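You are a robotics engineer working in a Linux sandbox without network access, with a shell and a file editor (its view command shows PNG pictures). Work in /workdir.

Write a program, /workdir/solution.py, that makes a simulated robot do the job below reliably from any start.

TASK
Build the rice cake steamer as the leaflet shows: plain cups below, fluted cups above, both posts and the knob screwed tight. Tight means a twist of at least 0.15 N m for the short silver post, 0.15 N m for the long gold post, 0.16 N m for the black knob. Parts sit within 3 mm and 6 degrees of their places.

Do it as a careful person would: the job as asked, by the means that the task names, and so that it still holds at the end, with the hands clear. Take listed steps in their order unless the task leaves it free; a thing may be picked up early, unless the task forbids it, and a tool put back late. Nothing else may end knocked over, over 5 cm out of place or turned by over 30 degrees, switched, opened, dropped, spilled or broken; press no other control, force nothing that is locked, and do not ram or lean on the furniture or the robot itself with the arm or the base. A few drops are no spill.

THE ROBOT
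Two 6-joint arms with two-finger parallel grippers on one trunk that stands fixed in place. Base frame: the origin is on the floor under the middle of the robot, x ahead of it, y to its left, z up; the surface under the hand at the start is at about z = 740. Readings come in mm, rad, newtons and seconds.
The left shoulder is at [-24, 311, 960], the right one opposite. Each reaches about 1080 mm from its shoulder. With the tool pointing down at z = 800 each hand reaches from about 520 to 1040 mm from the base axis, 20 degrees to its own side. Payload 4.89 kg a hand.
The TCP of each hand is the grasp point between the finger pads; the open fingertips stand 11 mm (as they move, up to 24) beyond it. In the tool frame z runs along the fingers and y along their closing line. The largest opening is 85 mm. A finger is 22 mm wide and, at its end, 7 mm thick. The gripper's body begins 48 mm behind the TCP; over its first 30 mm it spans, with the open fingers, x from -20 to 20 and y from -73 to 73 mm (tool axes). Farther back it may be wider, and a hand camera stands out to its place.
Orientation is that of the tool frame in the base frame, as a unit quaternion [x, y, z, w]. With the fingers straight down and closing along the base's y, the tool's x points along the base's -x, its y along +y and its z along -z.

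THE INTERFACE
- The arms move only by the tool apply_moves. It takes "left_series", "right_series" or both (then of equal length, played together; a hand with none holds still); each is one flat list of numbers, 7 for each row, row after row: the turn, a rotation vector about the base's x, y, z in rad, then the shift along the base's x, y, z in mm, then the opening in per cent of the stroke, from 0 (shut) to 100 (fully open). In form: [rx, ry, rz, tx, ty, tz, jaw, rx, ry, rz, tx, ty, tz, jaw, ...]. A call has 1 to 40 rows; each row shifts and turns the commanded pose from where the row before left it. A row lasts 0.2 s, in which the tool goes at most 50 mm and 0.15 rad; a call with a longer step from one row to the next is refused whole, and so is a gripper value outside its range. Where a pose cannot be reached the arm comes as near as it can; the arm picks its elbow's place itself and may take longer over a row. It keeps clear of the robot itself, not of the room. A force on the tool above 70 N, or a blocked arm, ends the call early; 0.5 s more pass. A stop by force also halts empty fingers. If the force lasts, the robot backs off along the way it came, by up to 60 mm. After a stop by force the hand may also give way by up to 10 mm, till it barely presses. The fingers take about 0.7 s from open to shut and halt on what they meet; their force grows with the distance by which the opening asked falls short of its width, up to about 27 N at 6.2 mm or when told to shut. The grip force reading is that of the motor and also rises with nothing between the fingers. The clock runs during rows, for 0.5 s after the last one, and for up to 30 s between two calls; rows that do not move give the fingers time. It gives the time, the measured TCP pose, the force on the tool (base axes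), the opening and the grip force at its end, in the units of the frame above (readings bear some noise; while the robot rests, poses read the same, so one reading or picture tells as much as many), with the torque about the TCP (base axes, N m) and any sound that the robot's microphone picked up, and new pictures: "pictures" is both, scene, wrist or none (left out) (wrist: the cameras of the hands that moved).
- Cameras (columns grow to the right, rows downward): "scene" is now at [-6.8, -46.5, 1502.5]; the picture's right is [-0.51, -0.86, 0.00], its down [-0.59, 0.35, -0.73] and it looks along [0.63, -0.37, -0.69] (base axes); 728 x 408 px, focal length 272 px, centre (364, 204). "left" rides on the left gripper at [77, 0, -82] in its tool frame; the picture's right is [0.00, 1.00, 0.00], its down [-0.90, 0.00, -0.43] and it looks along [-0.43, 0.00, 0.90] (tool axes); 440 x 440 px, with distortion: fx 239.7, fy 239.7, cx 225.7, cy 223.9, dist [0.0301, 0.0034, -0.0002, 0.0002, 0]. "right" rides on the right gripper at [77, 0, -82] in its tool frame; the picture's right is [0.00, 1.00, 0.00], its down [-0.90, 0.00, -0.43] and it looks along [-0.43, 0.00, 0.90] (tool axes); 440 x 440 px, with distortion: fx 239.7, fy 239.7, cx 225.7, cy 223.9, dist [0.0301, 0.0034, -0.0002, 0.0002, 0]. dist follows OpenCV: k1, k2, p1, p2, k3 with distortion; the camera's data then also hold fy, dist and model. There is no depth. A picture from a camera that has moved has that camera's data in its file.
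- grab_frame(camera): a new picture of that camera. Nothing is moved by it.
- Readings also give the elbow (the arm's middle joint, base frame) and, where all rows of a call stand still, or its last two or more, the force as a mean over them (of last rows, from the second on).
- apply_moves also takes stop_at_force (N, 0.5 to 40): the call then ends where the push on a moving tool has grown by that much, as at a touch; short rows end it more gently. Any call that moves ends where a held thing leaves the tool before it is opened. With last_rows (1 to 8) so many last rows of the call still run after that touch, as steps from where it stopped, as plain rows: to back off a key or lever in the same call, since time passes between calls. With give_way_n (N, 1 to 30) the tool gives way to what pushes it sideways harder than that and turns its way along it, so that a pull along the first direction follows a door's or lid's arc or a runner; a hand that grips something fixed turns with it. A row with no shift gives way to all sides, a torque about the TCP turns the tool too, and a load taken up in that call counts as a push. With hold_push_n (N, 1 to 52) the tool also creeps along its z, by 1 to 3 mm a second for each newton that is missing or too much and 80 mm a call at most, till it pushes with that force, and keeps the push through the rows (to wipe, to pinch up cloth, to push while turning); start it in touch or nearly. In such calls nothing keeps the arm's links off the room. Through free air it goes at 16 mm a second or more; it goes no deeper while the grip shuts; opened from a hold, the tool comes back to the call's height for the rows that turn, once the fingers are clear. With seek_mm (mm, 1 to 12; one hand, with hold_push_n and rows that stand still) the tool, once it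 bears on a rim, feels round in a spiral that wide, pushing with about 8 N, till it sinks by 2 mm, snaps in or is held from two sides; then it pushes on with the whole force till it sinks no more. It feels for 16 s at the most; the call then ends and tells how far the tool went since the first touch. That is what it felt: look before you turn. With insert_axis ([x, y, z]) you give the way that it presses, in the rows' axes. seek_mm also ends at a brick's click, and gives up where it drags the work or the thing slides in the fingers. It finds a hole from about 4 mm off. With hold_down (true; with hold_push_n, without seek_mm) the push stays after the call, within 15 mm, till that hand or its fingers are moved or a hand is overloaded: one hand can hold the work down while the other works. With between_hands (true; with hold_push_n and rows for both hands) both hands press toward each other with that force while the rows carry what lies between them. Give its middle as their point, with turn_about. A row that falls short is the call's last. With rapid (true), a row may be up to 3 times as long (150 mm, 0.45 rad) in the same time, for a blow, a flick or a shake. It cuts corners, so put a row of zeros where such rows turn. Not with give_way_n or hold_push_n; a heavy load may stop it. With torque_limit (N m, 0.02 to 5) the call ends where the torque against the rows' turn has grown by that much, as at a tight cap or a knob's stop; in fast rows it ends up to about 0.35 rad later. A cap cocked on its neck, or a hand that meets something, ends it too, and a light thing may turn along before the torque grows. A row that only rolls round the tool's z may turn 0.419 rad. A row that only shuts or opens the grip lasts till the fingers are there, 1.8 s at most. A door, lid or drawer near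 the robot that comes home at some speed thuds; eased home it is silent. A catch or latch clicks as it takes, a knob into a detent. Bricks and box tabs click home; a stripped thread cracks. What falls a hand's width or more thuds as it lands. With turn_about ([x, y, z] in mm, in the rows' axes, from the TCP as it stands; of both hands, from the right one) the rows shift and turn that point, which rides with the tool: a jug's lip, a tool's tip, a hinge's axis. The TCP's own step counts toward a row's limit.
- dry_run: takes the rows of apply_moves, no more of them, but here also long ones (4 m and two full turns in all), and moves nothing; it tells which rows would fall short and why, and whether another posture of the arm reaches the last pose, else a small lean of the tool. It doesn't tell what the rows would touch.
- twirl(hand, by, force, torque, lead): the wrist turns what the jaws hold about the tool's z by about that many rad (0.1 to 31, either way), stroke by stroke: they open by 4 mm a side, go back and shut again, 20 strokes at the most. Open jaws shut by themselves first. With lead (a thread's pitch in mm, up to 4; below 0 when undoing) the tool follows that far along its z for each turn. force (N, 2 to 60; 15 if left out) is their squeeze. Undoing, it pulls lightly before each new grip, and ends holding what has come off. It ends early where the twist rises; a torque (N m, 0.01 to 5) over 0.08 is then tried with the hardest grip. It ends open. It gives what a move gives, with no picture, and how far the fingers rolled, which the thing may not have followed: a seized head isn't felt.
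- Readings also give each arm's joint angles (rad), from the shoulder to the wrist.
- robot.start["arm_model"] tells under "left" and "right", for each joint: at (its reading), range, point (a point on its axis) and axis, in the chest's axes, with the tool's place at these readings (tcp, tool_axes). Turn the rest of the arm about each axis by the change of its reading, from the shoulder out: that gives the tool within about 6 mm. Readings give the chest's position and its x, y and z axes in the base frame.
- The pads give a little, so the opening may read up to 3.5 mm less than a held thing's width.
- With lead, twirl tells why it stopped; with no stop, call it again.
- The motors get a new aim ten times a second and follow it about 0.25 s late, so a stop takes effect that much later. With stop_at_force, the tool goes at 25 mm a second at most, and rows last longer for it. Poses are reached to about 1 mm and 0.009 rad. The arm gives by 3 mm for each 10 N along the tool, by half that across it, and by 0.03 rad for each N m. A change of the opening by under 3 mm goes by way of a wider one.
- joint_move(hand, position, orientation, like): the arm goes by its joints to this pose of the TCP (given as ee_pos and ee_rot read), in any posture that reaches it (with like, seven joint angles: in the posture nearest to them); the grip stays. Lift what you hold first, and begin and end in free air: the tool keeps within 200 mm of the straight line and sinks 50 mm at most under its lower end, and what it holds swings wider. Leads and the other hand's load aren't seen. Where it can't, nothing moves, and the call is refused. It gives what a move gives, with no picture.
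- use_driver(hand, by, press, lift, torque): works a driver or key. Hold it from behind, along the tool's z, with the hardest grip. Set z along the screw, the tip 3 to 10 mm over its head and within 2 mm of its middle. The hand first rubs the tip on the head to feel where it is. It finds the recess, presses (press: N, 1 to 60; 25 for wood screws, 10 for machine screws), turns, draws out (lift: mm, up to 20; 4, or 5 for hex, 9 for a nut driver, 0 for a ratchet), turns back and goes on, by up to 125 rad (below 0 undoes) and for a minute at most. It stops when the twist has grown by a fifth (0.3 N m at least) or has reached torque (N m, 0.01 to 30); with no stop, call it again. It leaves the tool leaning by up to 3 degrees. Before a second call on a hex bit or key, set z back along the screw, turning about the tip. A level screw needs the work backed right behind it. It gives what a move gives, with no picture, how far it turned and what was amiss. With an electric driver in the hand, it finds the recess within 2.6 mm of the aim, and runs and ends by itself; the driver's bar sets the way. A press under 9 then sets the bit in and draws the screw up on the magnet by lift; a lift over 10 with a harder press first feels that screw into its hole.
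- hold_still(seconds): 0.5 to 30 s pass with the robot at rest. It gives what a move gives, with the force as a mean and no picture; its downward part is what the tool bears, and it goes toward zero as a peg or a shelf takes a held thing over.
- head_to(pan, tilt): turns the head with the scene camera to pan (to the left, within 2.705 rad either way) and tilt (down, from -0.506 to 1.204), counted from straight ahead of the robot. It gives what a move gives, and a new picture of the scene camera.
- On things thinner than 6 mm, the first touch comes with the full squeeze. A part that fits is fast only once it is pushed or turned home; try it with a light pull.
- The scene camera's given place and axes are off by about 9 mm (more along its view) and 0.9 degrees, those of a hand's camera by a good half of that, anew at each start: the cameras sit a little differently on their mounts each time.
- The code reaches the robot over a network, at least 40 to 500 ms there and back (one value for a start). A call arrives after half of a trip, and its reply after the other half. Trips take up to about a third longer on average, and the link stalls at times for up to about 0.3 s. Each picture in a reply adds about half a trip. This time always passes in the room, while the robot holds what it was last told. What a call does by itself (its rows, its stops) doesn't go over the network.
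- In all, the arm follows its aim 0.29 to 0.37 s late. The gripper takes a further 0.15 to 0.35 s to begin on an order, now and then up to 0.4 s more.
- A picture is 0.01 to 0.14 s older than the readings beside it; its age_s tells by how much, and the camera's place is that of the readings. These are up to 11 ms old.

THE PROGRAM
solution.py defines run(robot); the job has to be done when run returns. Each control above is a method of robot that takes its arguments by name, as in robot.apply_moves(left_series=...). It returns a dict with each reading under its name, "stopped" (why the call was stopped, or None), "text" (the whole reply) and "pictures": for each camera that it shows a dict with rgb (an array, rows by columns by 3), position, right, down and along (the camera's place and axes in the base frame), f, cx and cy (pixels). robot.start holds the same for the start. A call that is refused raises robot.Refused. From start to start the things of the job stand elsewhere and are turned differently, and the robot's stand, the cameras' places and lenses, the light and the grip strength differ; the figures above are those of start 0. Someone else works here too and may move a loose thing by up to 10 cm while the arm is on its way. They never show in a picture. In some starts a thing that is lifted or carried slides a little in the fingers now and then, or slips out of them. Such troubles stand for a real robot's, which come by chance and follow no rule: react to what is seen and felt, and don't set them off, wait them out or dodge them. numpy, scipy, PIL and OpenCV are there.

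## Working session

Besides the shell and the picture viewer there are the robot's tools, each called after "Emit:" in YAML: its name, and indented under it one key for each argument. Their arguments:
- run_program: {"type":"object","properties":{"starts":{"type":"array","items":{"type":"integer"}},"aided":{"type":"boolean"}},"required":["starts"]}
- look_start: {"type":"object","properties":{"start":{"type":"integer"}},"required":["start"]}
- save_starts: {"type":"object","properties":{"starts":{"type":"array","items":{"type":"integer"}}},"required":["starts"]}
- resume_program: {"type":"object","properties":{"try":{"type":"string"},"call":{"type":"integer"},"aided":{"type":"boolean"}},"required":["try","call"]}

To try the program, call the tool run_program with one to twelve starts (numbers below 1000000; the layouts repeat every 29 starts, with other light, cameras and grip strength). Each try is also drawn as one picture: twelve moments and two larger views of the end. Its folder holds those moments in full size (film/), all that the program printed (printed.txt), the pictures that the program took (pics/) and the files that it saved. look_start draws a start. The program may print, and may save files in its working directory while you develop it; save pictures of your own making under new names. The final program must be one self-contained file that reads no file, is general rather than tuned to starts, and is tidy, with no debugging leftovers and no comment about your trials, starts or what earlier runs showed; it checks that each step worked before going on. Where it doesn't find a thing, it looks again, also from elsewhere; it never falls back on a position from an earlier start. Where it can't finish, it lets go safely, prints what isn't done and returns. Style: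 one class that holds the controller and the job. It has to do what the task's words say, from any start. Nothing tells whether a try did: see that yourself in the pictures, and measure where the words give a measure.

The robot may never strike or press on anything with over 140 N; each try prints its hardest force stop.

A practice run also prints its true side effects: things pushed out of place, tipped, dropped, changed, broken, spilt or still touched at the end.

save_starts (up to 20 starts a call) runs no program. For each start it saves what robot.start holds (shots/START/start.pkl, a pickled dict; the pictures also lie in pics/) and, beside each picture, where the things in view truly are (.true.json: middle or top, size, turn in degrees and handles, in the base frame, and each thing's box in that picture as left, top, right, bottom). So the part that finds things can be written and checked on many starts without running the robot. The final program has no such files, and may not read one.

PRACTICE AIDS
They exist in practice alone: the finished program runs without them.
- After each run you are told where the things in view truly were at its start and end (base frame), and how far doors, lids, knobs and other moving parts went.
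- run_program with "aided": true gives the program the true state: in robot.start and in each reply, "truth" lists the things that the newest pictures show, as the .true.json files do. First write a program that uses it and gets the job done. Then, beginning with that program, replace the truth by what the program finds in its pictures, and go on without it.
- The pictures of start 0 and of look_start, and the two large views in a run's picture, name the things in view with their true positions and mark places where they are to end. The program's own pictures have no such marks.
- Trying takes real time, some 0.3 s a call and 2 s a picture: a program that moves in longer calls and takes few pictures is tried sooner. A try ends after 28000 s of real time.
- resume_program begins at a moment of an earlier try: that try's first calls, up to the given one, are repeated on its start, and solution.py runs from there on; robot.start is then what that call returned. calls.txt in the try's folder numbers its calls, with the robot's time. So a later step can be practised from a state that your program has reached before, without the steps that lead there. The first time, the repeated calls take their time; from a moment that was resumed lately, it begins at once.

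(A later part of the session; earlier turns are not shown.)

```bash
cd /workdir && wc -l main.py dev.py && cat main.py | sed -n 1,420p
```

```text
  843 main.py
   49 dev.py
  892 total
"""Builds the rice cake steamer with the right arm and its wrist camera.

Lengths are in mm, angles in rad. Heights of parts count from their own foot, heights in the
stack from the bench top.
"""
from types import SimpleNamespace as Record

import cv2
import numpy as np
from scipy.ndimage import map_coordinates, maximum_filter
from scipy.optimize import least_squares
from scipy.spatial.transform import Rotation

# The robot.
SHOULDER = np.array([60.0, -420.0, 960.0])
LEFT_REST = np.array([450.0, 300.0, 1080.0])
LENS_PLACE = np.array([77.0, 0.0, -81.5])
LENS_AXES = Rotation.from_matrix([[0, -0.903, -0.4297], [1, 0, 0], [0, -0.4297, 0.903]]).as_matrix()
STROKE = 85.0
FULL_STRETCH = 800.0
ROLL_RANGE = 2.85
UP = np.array([0.0, 0.0, 1.0])


def kind(colour, radius, face, top, count, grasp=0.0, width=0.0, mouth=0.0):
    """A sort of part: its upper face, its height, and how it is held and put on the rod."""
    return Record(colour=colour, radius=radius, face=face, top=top, count=count, grasp=grasp,
                  width=width, mouth=mouth)


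KINDS = {
    'pan': kind('grey', 88, 28.6, 61, 1),
    'cover': kind('grey', 81.2, 2.8, 38, 1, grasp=49, width=24.5, mouth=23),
    'plate': kind('grey', 78.2, 3, 16, 2, grasp=28.7, width=23),
    'plain cup': kind('grey', 22.5, 25, 25, 5, grasp=38, width=44),
    'fluted cup': kind('gold', 22.1, 25, 25, 5, grasp=38, width=43),
    'knob': kind('dark', 15, 18, 24, 1, grasp=29, width=30),
    'gold post': kind('gold', 11, 44, 72, 1, grasp=40, width=21.5),
    'silver post': kind('bright', 11, 34, 63, 1, grasp=32, width=21.5),
    'spacer': kind('red', 10, 24, 24, 1, grasp=30, width=19),
}
LOOSE = [name for name in KINDS if name != 'pan']
PITCH = 2 * np.pi / 5
HOLE_CIRCLE, HOLE_RADIUS = 52.0, 19.1
DOTS = np.array([r * np.exp(1j * PITCH * (k + 0.5)) for r in (24, 60, 69) for k in range(5)])
CUP_SINK = 12.5
THREAD = 4.0
FREE_RUN = 2 * np.pi * THREAD - 0.4
TWIST = 0.23
STILL = np.zeros(6)
SURVEY = ((420, -40), (450, 0), (700, -35), (720, -8), (700, 20), (930, 10))


def ramp(value, low, high):
    return np.clip((value - low) / (high - low), 0, 1)


def wrap(angle, period=2 * np.pi):
    return (angle + period / 2) % period - period / 2


def heading(vector):
    return float(np.arctan2(vector[1], vector[0]))


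def along(angle):
    return np.array([np.cos(angle), np.sin(angle)])


def gap(a, b):
    return float(np.linalg.norm(np.subtract(a[:2], b[:2])))


def attitude(yaw, pitch):
    """Tool axes: fingers down, the camera looking towards yaw, the tips swung forward by pitch."""
    return Rotation.from_euler('ZY', [yaw, np.pi - pitch]).as_matrix()


def stretch(place, yaw, pitch):
    """How far upper arm and forearm must span for this pose of the tool."""
    fingers = attitude(yaw, pitch)[:, 2]
    wrist = place - 242 * fingers - SHOULDER
    swing = heading(wrist) - np.arcsin(min(1.0, 127 / np.hypot(*wrist[:2])))
    across = np.append(along(swing + np.pi / 2), 0)
    link = np.cross(fingers, across)
    return np.linalg.norm(wrist - 127 * across - 100 * link / np.linalg.norm(link))


def within_reach(place, yaw, pitch):
    """The place itself, or the nearest one towards the shoulder that the arm can reach."""
    inward = np.append(along(heading(SHOULDER - place)), 0)
    return place + inward * max(0.0, 1.05 * (stretch(place, yaw, pitch) - FULL_STRETCH))


def tip_length(opening):
    return float(np.interp(opening, [30, 45, 85], [24, 22, 11]))


def annulus(inner, outer, step):
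    n = int(outer / step) + 1
    r = np.hypot(*np.mgrid[-n:n + 1, -n:n + 1]) * step
    weights = ramp(r, outer + step / 2, outer - step / 2)
    if inner > 0:
        weights *= ramp(r, inner - step / 2, inner + step / 2)
    return (weights / weights.sum()).astype(np.float32)


def circle(radius, height, centre=(0.0, 0.0), count=72):
    angles = np.arange(count) * 2 * np.pi / count
    return np.c_[np.add(centre, radius * along(angles).T), np.full(count, height)]


def level_grid(centre, height, half, step):
    ticks = np.arange(-half, half + step / 2, step)
    x, y = np.meshgrid(centre[0] + ticks, centre[1] + ticks)
    return np.stack([x, y, np.full_like(x, height)], -1)


class SteamerBuilder:
    """The controller of the arm and the job that it does."""

    def __init__(self, robot):
        self.robot = robot
        self.state = robot.start
        self.opening = STROKE
        self.mount = np.zeros(6)
        self.table = 740.0
        self.parts = []
        self.held = None
        self.axis = None
        self.facing = 0.0
        self.rod_top = KINDS['pan'].top
        self.tiers = []
        self.holes = 0.0
        self.disc = kind('grey', KINDS['pan'].radius, KINDS['pan'].face, 0, 0)
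        self.grow = 0.0
        self.aim = self.tcp
        self.doubt = 1.0

    # ------------------------------------------------------------------ motion

    @property
    def tcp(self):
        return np.array(self.state['right_ee_pos'], float)

    @property
    def axes(self):
        return Rotation.from_quat(self.state['right_ee_rot']).as_matrix()

    @property
    def angles(self):
        """Yaw, unwrapped by the joints, and pitch of the tool."""
        axes, joints = self.axes, self.state['right_joint angles']
        rough = joints[0] - joints[6]
        yaw = rough + wrap(heading(axes[:, 1]) - np.pi / 2 - rough)
        return yaw, float(np.arctan2(axes[:2, 2] @ along(yaw), -axes[2, 2]))

    def play(self, rows, **options):
        """Runs rows of turn and shift with the present opening; returns why they stopped, if so."""
        jaw = 100 * self.opening / STROKE
        for first in range(0, len(rows), 40):
            series = [float(v) for row in rows[first:first + 40] for v in (*row, jaw)]
            self.state = self.robot.apply_moves(right_series=series, **options)
            self.aim = self.aim + np.sum(rows[first:first + 40], 0)[3:]
            unloaded = self.tcp - 0.3 * UP * self.state['right_wrist_force'][2] * ('hold_push_n' in options)
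            if self.state['stopped'] or 'hold_push_n' in options or np.linalg.norm(unloaded - self.aim) > 4:
                self.aim, self.doubt = unloaded, 1.0
            elif np.abs(rows).max() > 0:
                self.doubt = max(0.25, self.doubt / (1 + self.doubt))
                self.aim += self.doubt * (unloaded - self.aim)
            if self.held and self.opening == 0 and self.state['right_width'] < KINDS[self.held.name].width - 8:
                lost, self.held = self.held, None
                raise RuntimeError(f'the {lost.name} slipped out of the fingers')
            if self.state['stopped']:
                break
        return self.state['stopped']

    def move(self, *poses):
        """Goes through poses (place, yaw, pitch), easing in and out of each leg."""
        place, angles, axes, rows = self.aim, np.array(self.angles), self.axes, []
        for goal, *goal_angles in poses:
            shift, turn = goal - place, goal_angles - angles
            count = max(2, int(np.ceil(max(np.linalg.norm(shift) / 30, np.linalg.norm(turn) / 0.085))))
            shares = (1 - np.cos(np.linspace(0, np.pi, count + 1))) / 2
            for before, after in zip(shares, shares[1:]):
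                new_axes = attitude(*(angles + after * turn))
                rows.append([*Rotation.from_matrix(new_axes @ axes.T).as_rotvec(), *(after - before) * shift])
                axes = new_axes
            place, angles = goal, np.array(goal_angles)
        if self.play(rows + [STILL]):
            raise RuntimeError(f'a move was stopped: {self.state["stopped"]}')

    def shift(self, offset, step=25.0, **options):
        """Moves in a straight line without turning, by at most step a row."""
        count = max(1, int(np.ceil(np.linalg.norm(offset) / step)))
        return self.play([[0, 0, 0, *np.divide(offset, count)]] * count + [STILL], **options)

    def settle(self, place):
        """Brings the tool to a place nearby, and once more if it stops short of it."""
        self.shift(place - self.aim, 6)
        if np.linalg.norm(place - self.tcp) > 1.6:
            self.shift(place - self.aim, 6)

    def grip(self, opening):
        self.opening = opening
        self.play([STILL])
        return self.state['right_width']

    def safe_height(self, start, end):
        """The height of the tool at which it and its load pass over everything on this way."""
        reach, hang = 100.0, 26.0
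        if self.held:
            hang = -(self.axes @ self.held.foot)[2]
        top = KINDS['gold post'].top
        if self.axis is not None:
            way = np.linspace(start[:2], end[:2], 40)
            if np.linalg.norm(way - self.axis, axis=1).min() < KINDS['pan'].radius + reach:
                top = max(top, self.rod_top)
        return self.table + top + hang + 18

    def travel(self, place, yaw, pitch):
        """Goes to a pose by way of a height that clears the bench."""
        here = self.tcp
        height = self.safe_height(here, place)
        poses = []
        if here[2] < height - 3:
            poses.append((within_reach(np.append(here[:2], height), *self.angles), *self.angles))
        if place[2] < height - 3:
            poses.append((within_reach(np.append(place[:2], height), yaw, pitch), yaw, pitch))
        self.move(*poses, (within_reach(place, yaw, pitch), yaw, pitch))

    # ------------------------------------------------------------------ the camera

    def picture(self):
        """A picture from the wrist, with its colours sorted relative to the green of the bench."""
        shot = self.robot.grab_frame(camera='right')['pictures']['right']
        view = Record(rgb=shot['rgb'].astype(np.float32), tcp=self.tcp, axes=self.axes,
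                      focal=np.array([shot['f'], shot['fy']]), centre=np.array([shot['cx'], shot['cy']]),
                      dist=np.array(shot['dist']), opening=self.state['right_width'])
        red, light, blue = np.moveaxis(np.log(cv2.GaussianBlur(view.rgb, (0, 0), 0.7) + 6), -1, 0)
        red, blue = red - light, blue - light
        green = (red + blue < -0.25) & (red < -0.05) & (blue > -0.6) & (light > np.log(35))
        if green.sum() > 8000:
            self.green = [np.median(channel[green]) for channel in (red, blue, light)]
        red, blue, light = (a - b for a, b in zip((red, blue, light), self.green))
        colours = {'red': ramp(red + blue, 0.6, 1.0), 'gold': ramp(-blue, 0.2, 0.5) * ramp(red, 0.15, 0.35)}
        grey = ramp(red + blue, 0.1, 0.25) * (1 - colours['red']) * ramp(-blue, 0.3, 0.1)
        view.colours = dict(colours, grey=grey, bright=grey * ramp(light, -0.1, 0.2),
                            dark=grey * ramp(light, 0.15, -0.1),
                            bench=ramp(red + blue, 0.25, 0.1) * ramp(red, 0.3, 0.15))
        view.tint = red + blue
        return view

    def camera(self, view, mount=None):
        mount = self.mount if mount is None else mount
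        return (view.tcp + view.axes @ (LENS_PLACE + mount[:3]),
                view.axes @ LENS_AXES @ Rotation.from_rotvec(mount[3:]).as_matrix())

    def project(self, view, points, mount=None):
        place, axes = self.camera(view, mount)
        seen = (points - place) @ axes
        x, y = np.moveaxis(np.clip(seen[..., :2] / np.maximum(seen[..., 2:], 1), -2, 2), -1, 0)
        k1, k2, p1, p2, k3 = view.dist
        r = x * x + y * y
        scale = 1 + r * (k1 + r * (k2 + r * k3))
        return np.stack([x * scale + 2 * p1 * x * y + p2 * (r + 2 * x * x),
                         y * scale + 2 * p2 * x * y + p1 * (r + 2 * y * y)], -1) * view.focal + view.centre

    def blank(self, mask, view, points):
        cv2.fillConvexPoly(mask, cv2.convexHull(np.round(self.project(view, points)).astype(np.int32)), 0)

    def unhidden(self, view):
        """Which pixels the gripper leaves free."""
        mask = np.ones(view.rgb.shape[:2], np.float32)
        half, tip = view.opening / 2, tip_length(view.opening)
        pad = [(12, half - 0.5, tip + 1), (12, half + 10, tip + 1), (12, half - 0.5, tip - 40), (15, half + 20, tip - 36)]
        link = [(14, half, tip - 40), (20, half + 30, tip - 38), (22, 5, -70), (22, 76, -70)]
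        body = [(40, 0, -60), (40, 45, -60), (40, 0, -70)]
        for piece in (pad, link, body):
            for side in (-1, 1):
                corners = np.array([(front * x, side * y, z) for x, y, z in piece for front in (-1, 1)])
                self.blank(mask, view, view.tcp + corners @ view.axes.T)
        return mask

    @staticmethod
    def sample(image, pixels):
        return cv2.remap(image, pixels.astype(np.float32), None, cv2.INTER_LINEAR)

    def look_at(self, xy, distance, yaw, pitch):
        """Takes a picture of a spot on the bench, leaning the hand out as far as the reach needs."""
        while True:
            place = np.append(xy, self.table) - attitude(yaw, pitch) @ (LENS_PLACE + distance * np.array([-0.146, 0, 0.989]))
            if stretch(place, yaw, pitch) < FULL_STRETCH - 10 or pitch > 0.9:
                break
            pitch += 0.05
        self.travel(place, yaw, pitch)
        return self.picture()

    # ------------------------------------------------------------------ finding parts

    def likeness(self, views, masks, shape, centre, half, step):
        """For each spot of a grid, how well a part of this shape standing there fits the views."""
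        grid = level_grid(centre, self.table + shape.face, half, step)
        colour, clear, weight = (np.zeros(grid.shape[:2], np.float32) for _ in range(3))
        for view, mask in zip(views, masks):
            pixels = self.project(view, grid)
            free = self.sample(mask, pixels)
            share = free * (300 / np.linalg.norm(grid - self.camera(view)[0], axis=-1)) ** 4
            alike, bench = (self.sample(view.colours[name], pixels) for name in (shape.colour, 'bench'))
            colour += share * alike
            clear = np.maximum(clear, free * np.maximum(bench, 0.4 * (1 - alike)))
            weight += share
        seen = (weight > 1e-4).astype(np.float32)
        colour /= weight + 1e-6

        def mean(image, inner, outer):
            total, cover = (cv2.filter2D(layer, -1, annulus(inner, outer, step), borderType=cv2.BORDER_CONSTANT)
                            for layer in (image, seen))
            return total / np.maximum(cover, 0.55 if outer < 40 else 0.4)

        inner = shape.radius - 8 if shape.radius > 30 else 5 * (shape is KINDS['gold post'])
        score = mean(colour, inner, shape.radius - 1.5) * mean(clear, shape.radius + 2, shape.radius + 8)
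        if shape is KINDS['plate']:
            score *= ramp(mean(clear, 42, 62), 0.15, 0.35)
        elif shape is KINDS['cover'] or shape is KINDS['pan']:
            score *= ramp(mean(clear, 42, 62), 0.3, 0.1)
        return grid[..., :2], score

    def detect(self, views, centre, half, names, step=2.0):
        """The loose parts that stand in a square of the bench, best first."""
        masks = [self.unhidden(view) for view in views]
        if self.axis is not None:
            for view, mask in zip(views, masks):
                self.blank(mask, view, self.stack_outline())
        found = []
        for name in names:
            grid, score = self.likeness(views, masks, KINDS[name], centre, half, step)
            for i, j in np.argwhere((score == maximum_filter(score, 9)) & (score > 0.5)):
                found.append(Record(name=name, xy=grid[i, j], score=score[i, j]))
        kept = []
        for part in sorted(found, key=lambda p: -p.score - 0.3 * (KINDS[p.name].radius > 30)):
            if all(gap(part.xy, other.xy) > KINDS[part.name].radius + KINDS[other.name].radius - 6 for other in kept):
                kept.append(part)
        return kept

    def stack_outline(self):
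        rings = [circle(89, 28.6), circle(self.disc.radius + 1, self.disc.face + 14), circle(8, self.rod_top + 3)]
        return np.vstack(rings) + np.append(self.axis, self.table)

    def fit_rings(self, view, mask, rings, origin, axes=np.eye(3), **ranges):
        """Fits rings (radius, height, centre, +1 if lighter inside) about an origin to the picture's edges.

        The keywords x, y, z, tilt_x, tilt_y and grow (of the radii) name what is free, and how far.
        Gives the pose found, and as support the share of the visible outline that lies on an edge.
        """
        local = np.vstack([circle(radius, height, centre) for radius, height, centre, _ in rings])
        radial = np.vstack([circle(1, 0) for _ in rings])
        signs = np.repeat([ring[3] for ring in rings], len(local) // len(rings))[:, None]
        limits = np.array(list(ranges.values()), float)

        def pose(values):
            free = dict(zip(ranges, values))
            x, y, z, tilt_x, tilt_y, grow = (free.get(key, 0.0) for key in ('x', 'y', 'z', 'tilt_x', 'tilt_y', 'grow'))
            turn = Rotation.from_rotvec([tilt_x, tilt_y, 0]).as_matrix()
            return Record(origin=origin + axes @ [x, y, z], axes=axes @ turn, grow=grow, support=0.0)

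        def outline(values, offset=0.0):
            now = pose(values)
            return self.project(view, now.origin + (local + now.grow * radial + offset) @ now.axes.T)

        def misfit(values):
            return np.sum((outline(values) - pixels) * normal, 1)

        values = np.zeros(len(ranges))
        for search in (True, False, False):
            pixels = outline(values)
            normal = (outline(values, 0.1 * np.cross(UP, radial)) - pixels)[:, ::-1] * [1, -1]
            normal *= np.sign(np.sum((outline(values, 0.1 * radial) - pixels) * normal, 1))[:, None]
            normal /= np.linalg.norm(normal, axis=1)[:, None] + 1e-12
            slopes = np.array([misfit(values + step) for step in np.diag(limits)])
            span = np.ceil(1 + np.abs(slopes).sum(0).max()) if search else 1.5
            line = pixels[:, None] + np.arange(-span - 0.5, span + 0.6, 0.25)[:, None] * normal[:, None]
            level = map_coordinates(view.rgb[..., 0], [line[..., 1], line[..., 0]], order=3, mode='nearest')
            free = self.sample(mask, line) > 0.99
            falls = (level[:, :-4] - level[:, 4:]) * (free[:, :-4] & free[:, 4:]) / (level.mean(1)[:, None] + 20)
            falls = np.where(signs == 0, np.abs(falls), falls * signs)
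            if search:
                ticks = [np.linspace(-1, 1, 2 * int(min(np.abs(slope).max() / 0.7, 20)) + 3) for slope in slopes]
                trials = np.stack(np.meshgrid(*ticks), -1).reshape(-1, len(values))
                columns = np.clip(np.round((trials @ slopes + span) * 4).astype(int), 0, falls.shape[1] - 1)
                values = limits * trials[np.tanh(falls / 0.12)[np.arange(len(local)), columns].sum(1).argmax()]
                continue
            peak = falls.argmax(1)
            good = free.all(1) & (falls.max(1) > 0.035) & (peak > 0) & (peak < falls.shape[1] - 1)
            if good.sum() < 8:
                return pose(values)
            result = least_squares(lambda v: (misfit(v) - (peak / 4 - span))[good], values,
                                   loss='cauchy', f_scale=0.5, x_scale=limits)
            values = result.x
        found = pose(values)
        found.support = np.sum(np.abs(result.fun) < 1.0) / max(free.all(1).sum(), 12)
        return found

    def rings_of(self, name):
        shape = KINDS[name]
        rings = [(shape.radius, shape.face, (0, 0), 1)]
        if name in ('spacer', 'plate', 'cover'):
            rings.append((3.5, shape.top, (0, 0), -1))
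        return rings

    def measure(self, view, name, xy):
        """The exact place of a part that stands near xy, or None if its outline is not there."""
        mask = self.unhidden(view)
        if name == 'knob':
            grid, score = self.likeness([view], [mask], KINDS[name], xy, 28, 0.5)
            score[np.linalg.norm(grid - xy, axis=-1) > 5] = 0
            return grid[score > score.max() - 0.02].mean(0) if score.max() > 0.72 else None
        found = self.fit_rings(view, mask, self.rings_of(name), np.append(xy, self.table), x=4, y=4, grow=0.5)
        self.note('support', name, found.support, found.grow)
        return found.origin[:2] if found.support > 0.45 and abs(found.grow) < 1.5 else None
```

```bash
cd /workdir && cat main.py | sed -n 421,900p
```

```text
    def plate_turn(self, view, xy):
        """The direction of a hole of a plate that lies on the bench."""
        pixels = self.project(view, circle(HOLE_CIRCLE, self.table + 3, xy, 180))[None]
        free, bench = self.sample(self.unhidden(view), pixels)[0], self.sample(view.colours['bench'], pixels)[0]
        waves = along(np.arange(180) * np.pi / 18)
        weights = np.linalg.lstsq(np.c_[waves.T, np.ones(180)] * free[:, None], bench * free, rcond=None)[0]
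        return heading(weights) / 5

    # ------------------------------------------------------------------ calibration

    def plate_dots(self, view, xy):
        """The small holes of a plate near xy: their indices in DOTS, and their places as x + iy."""
        grid = level_grid(xy, self.table + 3, 110, 0.4)
        pixels = self.project(view, grid)
        free = self.sample(cv2.erode(self.unhidden(view), np.ones((9, 9)), borderValue=0), pixels)
        light = np.log(self.sample(view.rgb.mean(2), pixels) + 10)
        depth = cv2.morphologyEx(light, cv2.MORPH_BLACKHAT, cv2.getStructuringElement(cv2.MORPH_ELLIPSE, (21, 21)))
        count, labels, stats, _ = cv2.connectedComponentsWithStats((depth > 0.35).astype(np.uint8))
        spots = []
        for i in range(1, count):
            if 40 < stats[i, 4] < 220 and stats[i, 2:4].max() < 20 and free[labels == i].min() > 0.9:
                patch = cv2.dilate((labels == i).astype(np.uint8), np.ones((3, 3))) > 0
                spots.append(np.average(grid[patch][:, :2], 0, 1 - np.exp(-depth[patch])) @ [1, 1j])
        spots, best, most = np.array(spots), None, 7
        for first in spots:
            for second in spots:
                scale = (second - first) / (DOTS[6] - DOTS[5])
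                model = first + scale * (DOTS - DOTS[5])
                if 0.88 < abs(scale) < 1.12 and abs(model.mean() - xy @ [1, 1j]) < 40:
                    distance = np.abs(model[:, None] - spots)
                    met = distance.min(1) < 2.5
                    if met.sum() > most:
                        most = met.sum()
                        best = Record(index=np.flatnonzero(met), spots=spots[distance.argmin(1)[met]],
                                      centre=model.mean(), turn=np.angle(scale))
        return best

    def calibrate(self, xy):
        """Finds how the camera sits on the hand, from the small holes of a plate seen from all round."""
        radial = heading(xy - SHOULDER[:2])
        sightings = []
        for turn, pitch, distance in ((0, 0, 240), (1.3, 0, 230), (0, 0.5, 250), (-1.3, 0, 230), (-0.3, 0, 185)):
            view = self.look_at(xy, distance, radial + turn, pitch)
            dots = self.plate_dots(view, xy)
            if dots:
                sightings.append((view, dots))
        if len(sightings) < 4:
            return False
        first = sightings[0][1]
        pairs = []
        for view, dots in sightings:
            steps = int(np.round((dots.turn - first.turn) / PITCH))
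            spots = np.c_[dots.spots.real, dots.spots.imag, np.full(len(dots.spots), self.table + 3)]
            pairs.append((view, DOTS[dots.index] * np.exp(1j * PITCH * steps), self.project(view, spots)))

        def misfit(values):
            errors = [[(values[2] - 740) * 2]]
            for view, model, pixels in pairs:
                turned = model * np.exp(1j * values[3])
                points = values[:3] + np.c_[turned.real, turned.imag, np.full(len(model), 3)]
                errors.append((self.project(view, points, values[4:]) - pixels).ravel())
            return np.concatenate(errors)

        result = least_squares(misfit, [first.centre.real, first.centre.imag, self.table, first.turn, *self.mount],
                               loss='soft_l1', f_scale=0.3, x_scale='jac')
        if np.std(result.fun) > 0.45:
            return False
        self.table, self.mount = result.x[2], result.x[4:]
        return True

    # ------------------------------------------------------------------ the map of the bench

    def survey(self, twist=0.0):
        self.opening = STROKE
        spots = [(reach, np.radians(degrees) + twist) for reach, degrees in SURVEY]
        return [self.look_at(SHOULDER[:2] + reach * along(angle), 400, angle + 2 * twist, -0.15) for reach, angle in spots]

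    def chart(self, views):
        """Lists the parts that the survey shows, and measures the room on the bench."""
        self.parts = self.detect(views, SHOULDER[:2] + [620, -40], 500, KINDS if self.axis is None else LOOSE)
        grid = level_grid(SHOULDER[:2] + [620, -40], self.table, 500, 4)
        bench = np.zeros(grid.shape[:2], np.float32)
        for view in views:
            bench = np.maximum(bench, self.sample(view.colours['bench'] * self.unhidden(view), self.project(view, grid)))
        for part in [p for p in self.parts if p.score > 0.75]:
            bench[np.linalg.norm(grid[..., :2] - part.xy, axis=-1) < KINDS[part.name].radius + 20] = 1
        self.spots = grid[..., :2].reshape(-1, 2)
        self.room = 4 * cv2.distanceTransform(cv2.medianBlur((bench > 0.4).astype(np.uint8), 3), cv2.DIST_L2, 5).ravel()

    def prepare(self):
        left = np.array(self.state['left_ee_pos'])
        count = int(np.linalg.norm(LEFT_REST - left) / 35) + 1
        self.state = self.robot.apply_moves(left_series=[0, 0, 0, *map(float, (LEFT_REST - left) / count), 100] * count)
        views = self.survey()
        plates = self.detect(views, SHOULDER[:2] + [620, -40], 500, ['plate'], 4.0)
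        plate = min(plates[:2], key=lambda p: gap(p.xy, SHOULDER))
        if not self.calibrate(plate.xy):
            raise RuntimeError('no calibration')
        self.chart(views)
        self.axis = next(p.xy for p in self.parts if p.name == 'pan')
        self.parts = [p for p in self.parts if p.name != 'pan']
        self.facing = heading(self.axis)

    # ------------------------------------------------------------------ picking up

    def clearance(self, part, place, axes, opening):
        """The least distance between the hand, here and on its way down, and the other things."""
        half, tip = opening / 2, tip_length(opening)
        points = [(x, side * y, z) for side in (-1, 1) for depth, y, z in (
            (11, half, tip), (11, half + 8, tip), (12, half + 14, tip - 22), (18, half + 28, tip - 44),
            (20, (half + 100) / 2, -50), (20, 73, -78), (38, 20, -88), (42, 30, -140), (42, 30, -200))
            for x in (-depth, 0, depth)]
        points += [(x, y, z) for x, z in ((65, -80), (99, -80), (99, -120), (-56, -78), (-56, -128)) for y in (-25, 0, 25)]
        points = place + np.array(points) @ axes.T
        posts = [(self.axis, 88, 29), (self.axis, 12, self.rod_top)] + [(self.axis, 79, z + 14) for z in self.tiers]
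        for other in self.parts:
            if other is not part:
                shape = KINDS[other.name]
                posts += [(other.xy, shape.radius, shape.face + 6), (other.xy, min(13, shape.radius), shape.top)]
                if other.name == 'cover':
                    posts.append((other.xy, 50, 18))
        return min(np.maximum(np.linalg.norm(points[:, :2] - xy, axis=1) - radius, points[:, 2] - self.table - top).min()
                   for xy, radius, top in posts)

    def grasp_place(self, name, xy, yaw, pitch):
        """Where the tool stands to hold a part; a leaning hand takes it with the corner of its pads."""
        part, axes = KINDS[name], attitude(yaw, pitch)
        tip = tip_length(part.width)
        corner = 11 * np.clip(pitch / 0.78, -1, 1)
        contact = np.append(xy, self.table + part.grasp - tip + (11 - abs(corner)) * abs(np.sin(pitch)))
        return contact - axes @ [corner, 0, tip]

    def plan_grasp(self, part):
        """Yaw and pitch for a grasp: upright if it can be reached, and clear of the neighbours."""
        radial = heading(part.xy - SHOULDER[:2])
        opening = KINDS[part.name].width + 16
        upright = [(self.facing + turn, 0.0) for turn in np.arange(-1.6, 1.61, 0.1)]
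        leaning = [(radial + 0.25 - np.pi + turn, -lean) for lean in np.arange(0.2, 0.95, 0.05) for turn in (0, 0.2, 0.4)]
        best, merit = None, -np.inf
        for yaw, pitch in upright + leaning:
            place = self.grasp_place(part.name, part.xy, yaw, pitch)
            if stretch(place + 20 * UP, yaw, pitch) < FULL_STRETCH:
                room = self.clearance(part, place, attitude(yaw, pitch), opening)
                value = min(room, 14) + min(room - 3, 0) * 10 - (30 - 10 * pitch if pitch else 3 * abs(yaw - self.facing))
                if value > merit:
                    best, merit = (yaw, pitch), value
        return best

    def take_note(self, view, xy, half):
        """Adds to the map the parts that a picture shows round a spot; returns those that it shows."""
        shown = []
        for new in self.detect([view], xy, half, LOOSE):
            old = next((p for p in self.parts if p.name == new.name and gap(p.xy, new.xy) < 10), None)
            if old:
                shown.append(old)
                old.xy = new.xy if new.score > 0.6 else old.xy
            elif new.score > 0.75:
                self.parts.append(new)
        return shown

    def forget(self, part):
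        self.parts = [p for p in self.parts if p is not part]

    def pick(self, part):
        """One attempt to take a part from where the map has it; tells whether it is in the hand."""
        shape = KINDS[part.name]
        plan = self.plan_grasp(part)
        if plan is None:
            return False
        yaw, pitch = plan
        back = attitude(yaw, pitch / 2)[:, 2] / attitude(yaw, pitch / 2)[2, 2]
        self.opening = STROKE if shape.radius > 30 else shape.width + 16
        self.travel(self.grasp_place(part.name, part.xy, yaw, pitch) + back * (118 - shape.grasp), yaw, pitch)
        view = self.picture()
        self.take_note(view, part.xy, 200)
        xy = self.measure(view, part.name, part.xy)
        if xy is None:
            return False
        turn = self.plate_turn(view, xy) if part.name == 'plate' else 0.0
        place = self.grasp_place(part.name, xy, yaw, pitch)
        self.opening = shape.width + 16
        self.move((place + back * (shape.top - shape.grasp + 30), yaw, pitch))
        touched = self.shift(place - self.aim, 4, stop_at_force=5)
        again = None if touched else self.measure(self.picture(), part.name, xy)
        self.note('at', self.tcp - place, again - xy if again is not None else None)
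        if touched or (again is None and part.name != 'knob') or abs(self.grip(0) - shape.width) > 3:
            self.grip(shape.width + 16)
            self.shift(back * 40, 10)
            return False
        foot = self.axes.T @ (np.append(xy, self.table) - self.tcp) * [1, 0, 1]
        self.held = Record(name=part.name, foot=foot, lean=self.angles[1], turn=turn - self.angles[0])
        self.picture()
        self.shift(back * 12, 6)
        return True

    def let_go(self, rise):
        self.grip(KINDS[self.held.name].width + 9)
        self.held = None
        self.shift(UP * rise, 15)

    def set_aside(self):
        """Stands the held part on a free spot where an upright hand can take it."""
        name = self.held.name
        room = np.minimum(self.room, np.linalg.norm(self.spots - self.axis, axis=1) - KINDS['pan'].radius - 10)
        for other in self.parts:
            room = np.minimum(room, np.linalg.norm(self.spots - other.xy, axis=1) - KINDS[other.name].radius)
        reach = np.linalg.norm(self.spots - SHOULDER[:2], axis=1)
        merit = np.minimum(room - KINDS[name].radius, 45) - 0.02 * np.linalg.norm(self.spots - self.tcp[:2], axis=1)
        merit[(reach > 880) | (reach < 450)] = -np.inf
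        bearing, pitch = self.angles[0] - heading(self.tcp - SHOULDER), self.held.lean
        options = []
        for index in np.argsort(-merit)[:600:10]:
            xy = self.spots[index]
            yaw = bearing + heading(xy - SHOULDER[:2])
            place = np.append(xy, self.table) - attitude(yaw, pitch) @ self.held.foot
            room = self.clearance(None, place, attitude(yaw, pitch), KINDS[name].width + 9)
            options.append((merit[index] + 3 * min(room, 10), xy, place, yaw))
        _, xy, place, yaw = max(options, key=lambda option: option[0])
        self.note('aside', name, xy, _)
        self.travel(place + UP * 15, yaw, pitch)
        self.shift(UP * (place[2] - 4 - self.tcp[2]), 1.5, stop_at_force=2.5)
        self.let_go(KINDS[name].top + 10)
        self.parts.append(Record(name=name, xy=xy, score=1.0))

    def fetch(self, name):
        """Takes a part of this kind with an upright hand, looking for it anew if it has been moved."""
        twists = [0.0, 0.12, -0.12]
        for _ in range(12):
            known = [p for p in self.parts if p.name == name and p.score > 0.5]
            if not known and not twists:
                break
            if not known:
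                self.chart(self.survey(twists.pop(0)))
                continue
            part = min(known, key=lambda p: gap(p.xy, SHOULDER) + 5000 * max(0, 0.8 - p.score))
            taken = self.pick(part)
            self.forget(part)
            if not taken and part.score > 0.75:
                self.take_note(self.look_at(part.xy, 340, heading(part.xy - SHOULDER[:2]), -0.1), part.xy, 200)
            elif taken and abs(self.held.lean) > 0.1:
                self.set_aside()
            elif taken:
                return
        raise RuntimeError(f'no {name} could be picked up')

    # ------------------------------------------------------------------ building

    def free_pixels(self, view):
        """Which pixels neither the gripper nor its load hides."""
        mask = self.unhidden(view)
        if self.held:
            shape = KINDS[self.held.name]
            outline = np.vstack([circle(shape.radius + 3, z) for z in (0, shape.face)]) * [1, 1, -1] + self.held.foot
            self.blank(mask, view, view.tcp + outline @ view.axes.T)
        return mask

    def find_stack(self):
        """Looks down on the stack and measures where its rod is; a wide load allows only a check."""
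        wide = self.held is not None and KINDS[self.held.name].radius > 30
        for higher in (0, 0, 90, 90):
            ahead, height, pitch = (0, self.rod_top + 110, 0.22) if wide else (45, self.disc.face + 170, 0.0)
            self.travel(np.append(self.axis + ahead * along(self.facing), self.table + height + higher), self.facing, pitch)
            view = self.picture()
            mask = self.free_pixels(view)
            grid, score = self.likeness([view], [mask], self.disc, self.axis, 220, 2.0)
            rough = grid[np.unravel_index(score.argmax(), score.shape)]
            ring = [(self.disc.radius + self.grow * wide, self.disc.face, (0, 0), 1)]
            found = self.fit_rings(view, mask, ring, np.append(self.axis, self.table), x=9, y=9, **({} if wide else {'grow': 0.7}))
            self.note('pan', found.origin[:2], found.support, found.grow, rough, score.max())
            if found.support > 0.6:
                if not wide or gap(found.origin, self.axis) > 2:
                    self.axis, self.grow = found.origin[:2], found.grow or self.grow
                return view
            if score.max() > 0.35:
                self.axis = rough
        raise RuntimeError('the pan is not to be seen')

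    def foot(self):
        return self.tcp + self.axes @ self.held.foot

    def hold_over(self, xy, height, yaw):
        goal = np.append(xy, self.table + height) - attitude(yaw, self.held.lean) @ self.held.foot
        self.move((np.append(goal[:2], self.tcp[2]), yaw, self.held.lean), (goal + 12 * UP, yaw, self.held.lean))
        self.picture()
        self.settle(np.append(xy, self.table + height) - self.axes @ self.held.foot)

    def above(self, height):
        return self.foot()[2] - self.table - height

    def lower(self, height, beyond):
        """Lowers the held part until it bears; returns how far it then is above the height."""
        self.shift(-UP * (self.above(height) + beyond), 2, stop_at_force=3)
        return self.above(height)

    def thread_on(self, seat, yaw):
        """Passes the bore of the held part over the rod, down to its seat."""
        self.hold_over(self.axis, self.rod_top + 5 - KINDS[self.held.name].mouth, yaw)
        self.note('lowered', self.lower(seat, 4))
        for reach in (3, 5):
            if self.above(seat) > 3:
                before = self.above(seat)
                self.play([STILL] * 5, hold_push_n=6)
                if self.above(seat) > max(3, before - 3):
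                    self.play([STILL] * 3, hold_push_n=7, seek_mm=reach)
                elif self.above(seat) > 3:
                    self.lower(seat, 4)
                self.note('push', self.above(seat))
        self.picture()
        if abs(self.above(seat)) > 3:
            raise RuntimeError(f'the {self.held.name} does not go down on the rod')

    def slide_on(self, name, seat):
        self.fetch(name)
        self.find_stack()
        yaw = self.facing
        if name == 'plate' and self.tiers:
            yaw += wrap(self.holes - self.held.turn - yaw, PITCH)
        self.thread_on(seat, yaw)
        if name == 'cover' or self.tiers:
            self.disc.radius, self.disc.face = KINDS[name].radius, seat + KINDS[name].face
        if name == 'plate':
            self.holes = self.angles[0] + self.held.turn
            self.tiers.append(seat + 3)
        self.let_go(self.table + self.rod_top + 35 - self.tcp[2])
        self.find_stack()

    def roll(self, angle, step, rise=0.0, **options):
        count = max(1, int(np.ceil(abs(angle) / step)))
        return self.play([[0, 0, angle / count, 0, 0, rise / count]] * count, **options)

    def screw_on(self, name, seat):
        self.fetch(name)
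        self.find_stack()
        self.thread_on(seat + THREAD, self.facing)
        shape = KINDS[name]
        facet = np.pi / 4 if name == 'knob' else np.pi / 6
        turned, twists, running = 0.0, [0.0], True
        while turned < FREE_RUN + 10 and len(twists) < 80 and twists[-1] < TWIST:
            wrist = self.state['right_joint angles'][6]
            if wrist > ROLL_RANGE - 0.2:
                self.grip(shape.width + 10)
                height = self.table + seat + shape.grasp + max(0, THREAD - turned / (2 * np.pi))
                self.roll(facet * int((wrist + ROLL_RANGE) / facet), 0.41, height - self.aim[2])
                self.grip(0)
                continue
            before = self.angles[0]
            if running:
                stopped = self.roll(-min(ROLL_RANGE - wrist, FREE_RUN - turned), 0.3, hold_push_n=5, torque_limit=0.14)
                running = not stopped and turned + before - self.angles[0] < FREE_RUN - 0.15
            else:
                self.roll(-0.05 if twists[-1] > 0.07 else -0.12, 0.12, hold_push_n=9, hold_down=True)
                twists.append(self.state['right_wrist_torque'][2])
            turned += before - self.angles[0]
            if sum(t > 0.1 for t in twists) > 16:
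                break
        self.note('screwed', turned, self.above(seat), np.round(np.array(twists) * 100).astype(int).tolist())
        self.rod_top = seat + shape.top
        self.let_go(self.table + self.rod_top + 35 - self.tcp[2])
        self.find_stack()

    def find_holes(self, view):
        """Measures how the top plate is turned, from the small holes between the large ones."""
        turns = self.holes + np.radians(np.arange(-36, 36, 0.5))
        dots = DOTS * np.exp(1j * turns)[:, None]
        spots = dots[..., None] + np.append(0, 4.2 * np.exp(1j * np.arange(8) * np.pi / 4))
        points = np.stack([spots.real + self.axis[0], spots.imag + self.axis[1], np.full(spots.shape, self.table + self.tiers[-1])], -1)
        pixels = self.project(view, points).reshape(len(turns), -1, 2)
        light = self.sample(np.log(cv2.GaussianBlur(view.rgb.mean(2), (0, 0), 0.8) + 10), pixels).reshape(spots.shape)
        free = self.sample(self.free_pixels(view), pixels).reshape(spots.shape).min(-1)
        depth = np.sort(light[..., 1:], -1)[..., 1] - light[..., 0]
        score = (np.clip(depth, 0, 0.3) * free).sum(1)
        peak = score > 0.7 * score.max()
        self.note('dots', score.max(), np.median(score), peak.sum())
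        self.holes = np.average(turns[peak], weights=score[peak] - 0.7 * score.max())

    def place_cup(self, name, hole):
        self.fetch(name)
        self.find_holes(self.find_stack())
        direction = self.holes + hole * PITCH
        yaw = self.facing + wrap(direction - self.facing, np.pi)
        self.hold_over(self.axis + HOLE_CIRCLE * along(direction), self.tiers[-1] + 4, yaw)
        rest = self.lower(self.tiers[-1] - CUP_SINK, 0)
        self.note('cup', rest)
        self.picture()
        if rest > 2.5:
            raise RuntimeError('the cup does not go into its hole')
        self.let_go(25)

    def persist(self, step, *arguments):
        for attempts_left in range(3, -1, -1):
            try:
                return step(*arguments)
            except RuntimeError as trouble:
                print(f'Setback: {trouble}.')
                self.note('SETBACK', trouble)
                self.shift(UP * max(0, self.safe_height(self.tcp, self.tcp) - self.tcp[2]), 10)
                self.picture()
                if self.held:
                    self.set_aside()
                if not attempts_left or 'picked' in str(trouble):
                    raise

    def fill(self, name):
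        for hole in range(5):
            self.persist(self.place_cup, name, hole)
        self.find_holes(self.find_stack())

    def build(self):
        self.prepare()
        self.persist(self.slide_on, 'spacer', 8)
        self.persist(self.slide_on, 'plate', 32)
        self.persist(self.screw_on, 'silver post', 48)
        self.fill('plain cup')
        self.persist(self.slide_on, 'plate', 82)
        self.persist(self.screw_on, 'gold post', 98)
        self.fill('fluted cup')
        self.persist(self.slide_on, 'cover', 120)
        self.persist(self.screw_on, 'knob', 158)


def run(robot):
    SteamerBuilder(robot).build()
```

```bash
cd /workdir && cat dev.py off.py show.py hist.py ov.py mont.py; ls runs; nproc
```

```text
import pickle, sys, traceback
np.set_printoptions(precision=1, suppress=True, linewidth=200)
TN = {'steamer water pan':'pan','red spacer':'spacer','five-hole plate':'plate','short silver post':'silver post','long gold post':'gold post','black knob':'knob','plain silver cup':'plain cup','fluted gold cup':'fluted cup','cone drip cover':'cover'}
class Spy:
    def __init__(s, r, log): s.r = r; s.start = r.start; s.Refused = r.Refused; s.n = 0; s.log = log; s.truth = []
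    def __getattr__(s, name):
        def f(**kw):
            out = getattr(s.r, name)(**kw); s.n += 1; s.last = out
            if name == 'grab_frame': s.truth = out.get('truth', [])
            else:
                extra = [l[:160] for l in out['text'].split('\n') if l and not l.startswith(('left_', 'right_', 'chest', 'head', 'clock', 'right joints', 'left joints'))]
                s.log.write(f"  #{s.n} t={out['clock']} {sys._getframe(2).f_code.co_name}<{sys._getframe(3).f_code.co_name} rows={len(kw.get('right_series', []))//7} {({k: v for k, v in kw.items() if 'series' not in k}) or ''} p={out['right_ee_pos']} F={out['right_wrist_force']} Tz={out['right_wrist_torque'][2]} w={out['right_width']} g={out['right_gripper_force']} q7={out['right_joint angles'][6]} {extra or ''}\n"); s.log.flush()
            return out
        return f
class Dev(SteamerBuilder):
    def __init__(s, robot):
        s.log = open('log.txt', 'w'); super().__init__(Spy(robot, s.log))
    def note(s, *a):
        s.log.write(f'{s.robot.n} ' + ' '.join(f'{x:.2f}' if isinstance(x, (float, np.floating)) else str(x) for x in a) + '\n'); s.log.flush()
    def picture(s):
        v = super().picture(); tag = sys._getframe(1).f_code.co_name
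        st = {k: x for k, x in vars(s).items() if k not in ('robot', 'log', 'state', 'spots', 'room', 'views')}
        pickle.dump(dict(shot=s.robot.last['pictures']['right'], state={k: x for k, x in s.state.items() if k != 'pictures'}, truth=s.robot.truth, me=st), open(f'v{s.robot.n:04d}_{tag}.pkl', 'wb'))
        if s.held:
            T = [t for t in s.robot.truth if TN.get(t['name']) == s.held.name]
            if T:
                t = min(T, key=lambda t: np.linalg.norm(t['centre'] - s.tcp))
                up = s.axes @ Rotation.from_euler('y', -s.held.lean).apply([0, 0, -1])
                s.note('  inhand', tag, s.held.name, 'err', s.axes.T @ (t['centre'] - s.tcp - up * KINDS[s.held.name].top / 2) - s.held.foot, 'tilt', t['tilt'], 'pitch', np.degrees(s.angles[1]))
        return v
    def measure(s, view, name, xy, *a, **k):
        r = super().measure(view, name, xy, *a, **k)
        T = [t['centre'] for t in s.robot.truth if TN.get(t['name']) == name]
        s.note('measure', name, xy, r, min(T, key=lambda c: gap(c, xy)) if T else '')
        return r
    def calibrate(s, xy):
        r = super().calibrate(xy); s.note('calib', r, s.table, s.mount[:3], s.mount[3:] * 1000); return r
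    def chart(s, *a):
        super().chart(*a); s.note('chart', [(p.name, *map(int, p.xy), round(float(p.score), 2)) for p in s.parts if p.score > .55])
    def find_holes(s, view):
        old = s.holes; super().find_holes(view)
        T = [t for t in s.robot.truth if TN.get(t['name']) == 'plate' and abs(t['centre'][2] - 745 - s.tiers[-1]) < 4]
        s.note('holes', np.degrees(s.holes - old), np.degrees(wrap(np.radians(T[0]['yaw'] + 18) - s.holes, PITCH)) if T else '')
def run(robot):
    d = Dev(robot)
    try: d.build()
    except Exception: print(traceback.format_exc()[-600:])
import pickle,glob,copy,sys,numpy as np,cv2
import main as m
from main import *
np.set_printoptions(precision=2,suppress=True,linewidth=190)
TN = {'steamer water pan':'pan','red spacer':'spacer','five-hole plate':'plate','short silver post':'silver post','long gold post':'gold post','black knob':'knob','plain silver cup':'plain cup','fluted gold cup':'fluted cup','cone drip cover':'cover'}
def load(f):
    d=pickle.load(open(f,'rb'))
    r=Record(start=d['state'],grab_frame=lambda camera:{'pictures':{'right':d['shot']}})
    b=SteamerBuilder(r); vars(b).update(d['me']); b.note=lambda *a:None
    v=b.picture(); v.shot=d['shot']; v.truth=d['truth']; return b,v
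def files(p): return sorted(glob.glob(p))
import sys,re,numpy as np
for d in sys.argv[1:]:
    print('==',d); out=[]
    for l in open(d+'/log.txt'):
        l=l.strip()
        if l.startswith('#'):
            if 'stopped' in l and 'force on the tool changed' not in l and 'torque grew' not in l or 'sound' in l or 'heard' in l: out.append(l[:40]+l[l.index('q7'):][:200])
            continue
        m=re.match(r'(\d+) +inhand (\S+) (.*) err \[(.*)\] tilt (\S+) pitch (\S+)',l)
        if m:
            e=np.array(m[4].split(),float)
            if np.abs(e).max()>1.5 or abs(float(m[5])-abs(float(m[6])))>2.5: out.append(l)
            continue
        if ' measure ' in l:
            m=re.match(r'.*\] \[(.*)\] \[(.*)\]',l)
            if m and np.abs(np.array(m[1].split(),float)-np.array(m[2].split(','),float)[:2]).max()<1.1: continue
        if ' chart ' in l: continue
        out.append(l[:120])
    print(' | '.join(out))
from off import *
run,name=sys.argv[1],sys.argv[2]; lo=int(sys.argv[3]) if len(sys.argv)>3 else 0; hi=int(sys.argv[4]) if len(sys.argv)>4 else 9999
last=None
for f in files(run+'/v*.pkl'):
    n=int(f.split('/')[-1][1:5])
    if not lo<=n<=hi: continue
    d=pickle.load(open(f,'rb')); ax=d['me']['axis']
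    T=[(*map(int,t['centre']),t['tilt'],int(t['yaw'])) for t in d['truth'] if TN.get(t['name'])==name and (len(sys.argv)>5 or ax is not None and gap(t['centre'],ax)<80 and t['centre'][2]<930)]
    if T!=last and T: print(f.split('/')[-1][1:-4],T)
    last=T
from off import *
def draw(b,v,pts,scale=2,col=(0,255,255),im=None):
    if im is None: im=cv2.resize(v.rgb[...,::-1].astype(np.uint8),None,fx=scale,fy=scale,interpolation=cv2.INTER_CUBIC)
    for q in b.project(v,pts):
        x,y=np.round((q+.5)*scale-.5).astype(int)
        if 0<=x<im.shape[1] and 0<=y<im.shape[0]: im[y:y+2,x:x+2]=col
    return im
if __name__=='__main__':
  ims=[]
  for f in ['runs/015_start3/v0033*','runs/015_start3/v0125*','runs/015_start0/v0281*','runs/015_start0/v0371*']:
    b,v=load(files(f)[0]); mask=b.unhidden(v)
    xy,s=b.fit_rings(v,mask,[(*b.disc,(0,0),1)],lambda v:(np.append(v,b.table),np.eye(3)),b.axis,[8,8])
    x3,s3=b.fit_rings(v,mask,[(*b.disc,(0,0),1)],lambda v:(v,np.eye(3)),[*xy,b.table],[2,2,4])
    print(xy,s,x3,s3,[t['centre'] for t in v.truth if 'pan' in t['name']])
    im=draw(b,v,circle(b.disc[0],b.table+b.disc[1],xy)); draw(b,v,np.array([[*xy,b.table+z] for z in (b.rod_top,b.rod_top-10,b.rod_top-20)]),im=im,col=(0,0,255))
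    ims.append(im[:600,100:800])
  cv2.imwrite('/tmp/m.png',np.vstack([np.hstack(ims[:2]),np.hstack(ims[2:])]))
import sys,cv2,numpy as np,pickle,glob
def load(f):
    if f.endswith('.pkl'):
        r=pickle.load(open(f,'rb')); return cv2.cvtColor((r.get('shot') or list(r['pictures'].values())[0])['rgb'],cv2.COLOR_RGB2BGR)
    return cv2.imread(f)
out,cols,scale,flip=sys.argv[1],int(sys.argv[2]),float(sys.argv[3]),int(sys.argv[4])
ims=[]
for f in sys.argv[5:]:
    im=load(f)
    if flip: im=im[::-1,::-1]
    im=cv2.resize(im,None,fx=scale,fy=scale,interpolation=cv2.INTER_CUBIC if scale>1 else cv2.INTER_AREA)
    cv2.putText(im,f.split('/')[-1][:28],(3,14),0,0.5,(0,255,255),1)
    ims.append(im)
H=max(i.shape[0] for i in ims);W=max(i.shape[1] for i in ims)
ims=[cv2.copyMakeBorder(i,0,H-i.shape[0],0,W-i.shape[1],0) for i in ims]
while len(ims)%cols: ims.append(ims[0]*0)
cv2.imwrite(out,np.vstack([np.hstack(ims[i:i+cols]) for i in range(0,len(ims),cols)]))
002_start1
004_start0
005_start0
006_start0
007_start0
008_start0
009_start0
010_start0
011_start0
012_start1
012_start20
012_start4
013_start10
013_start11
013_start13
013_start19
013_start2
013_start9
014_start0
015_start0
015_start3
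2
```

```bash
cd /workdir && cat main.py dev.py > solution.py
```

```text
(no output)
```

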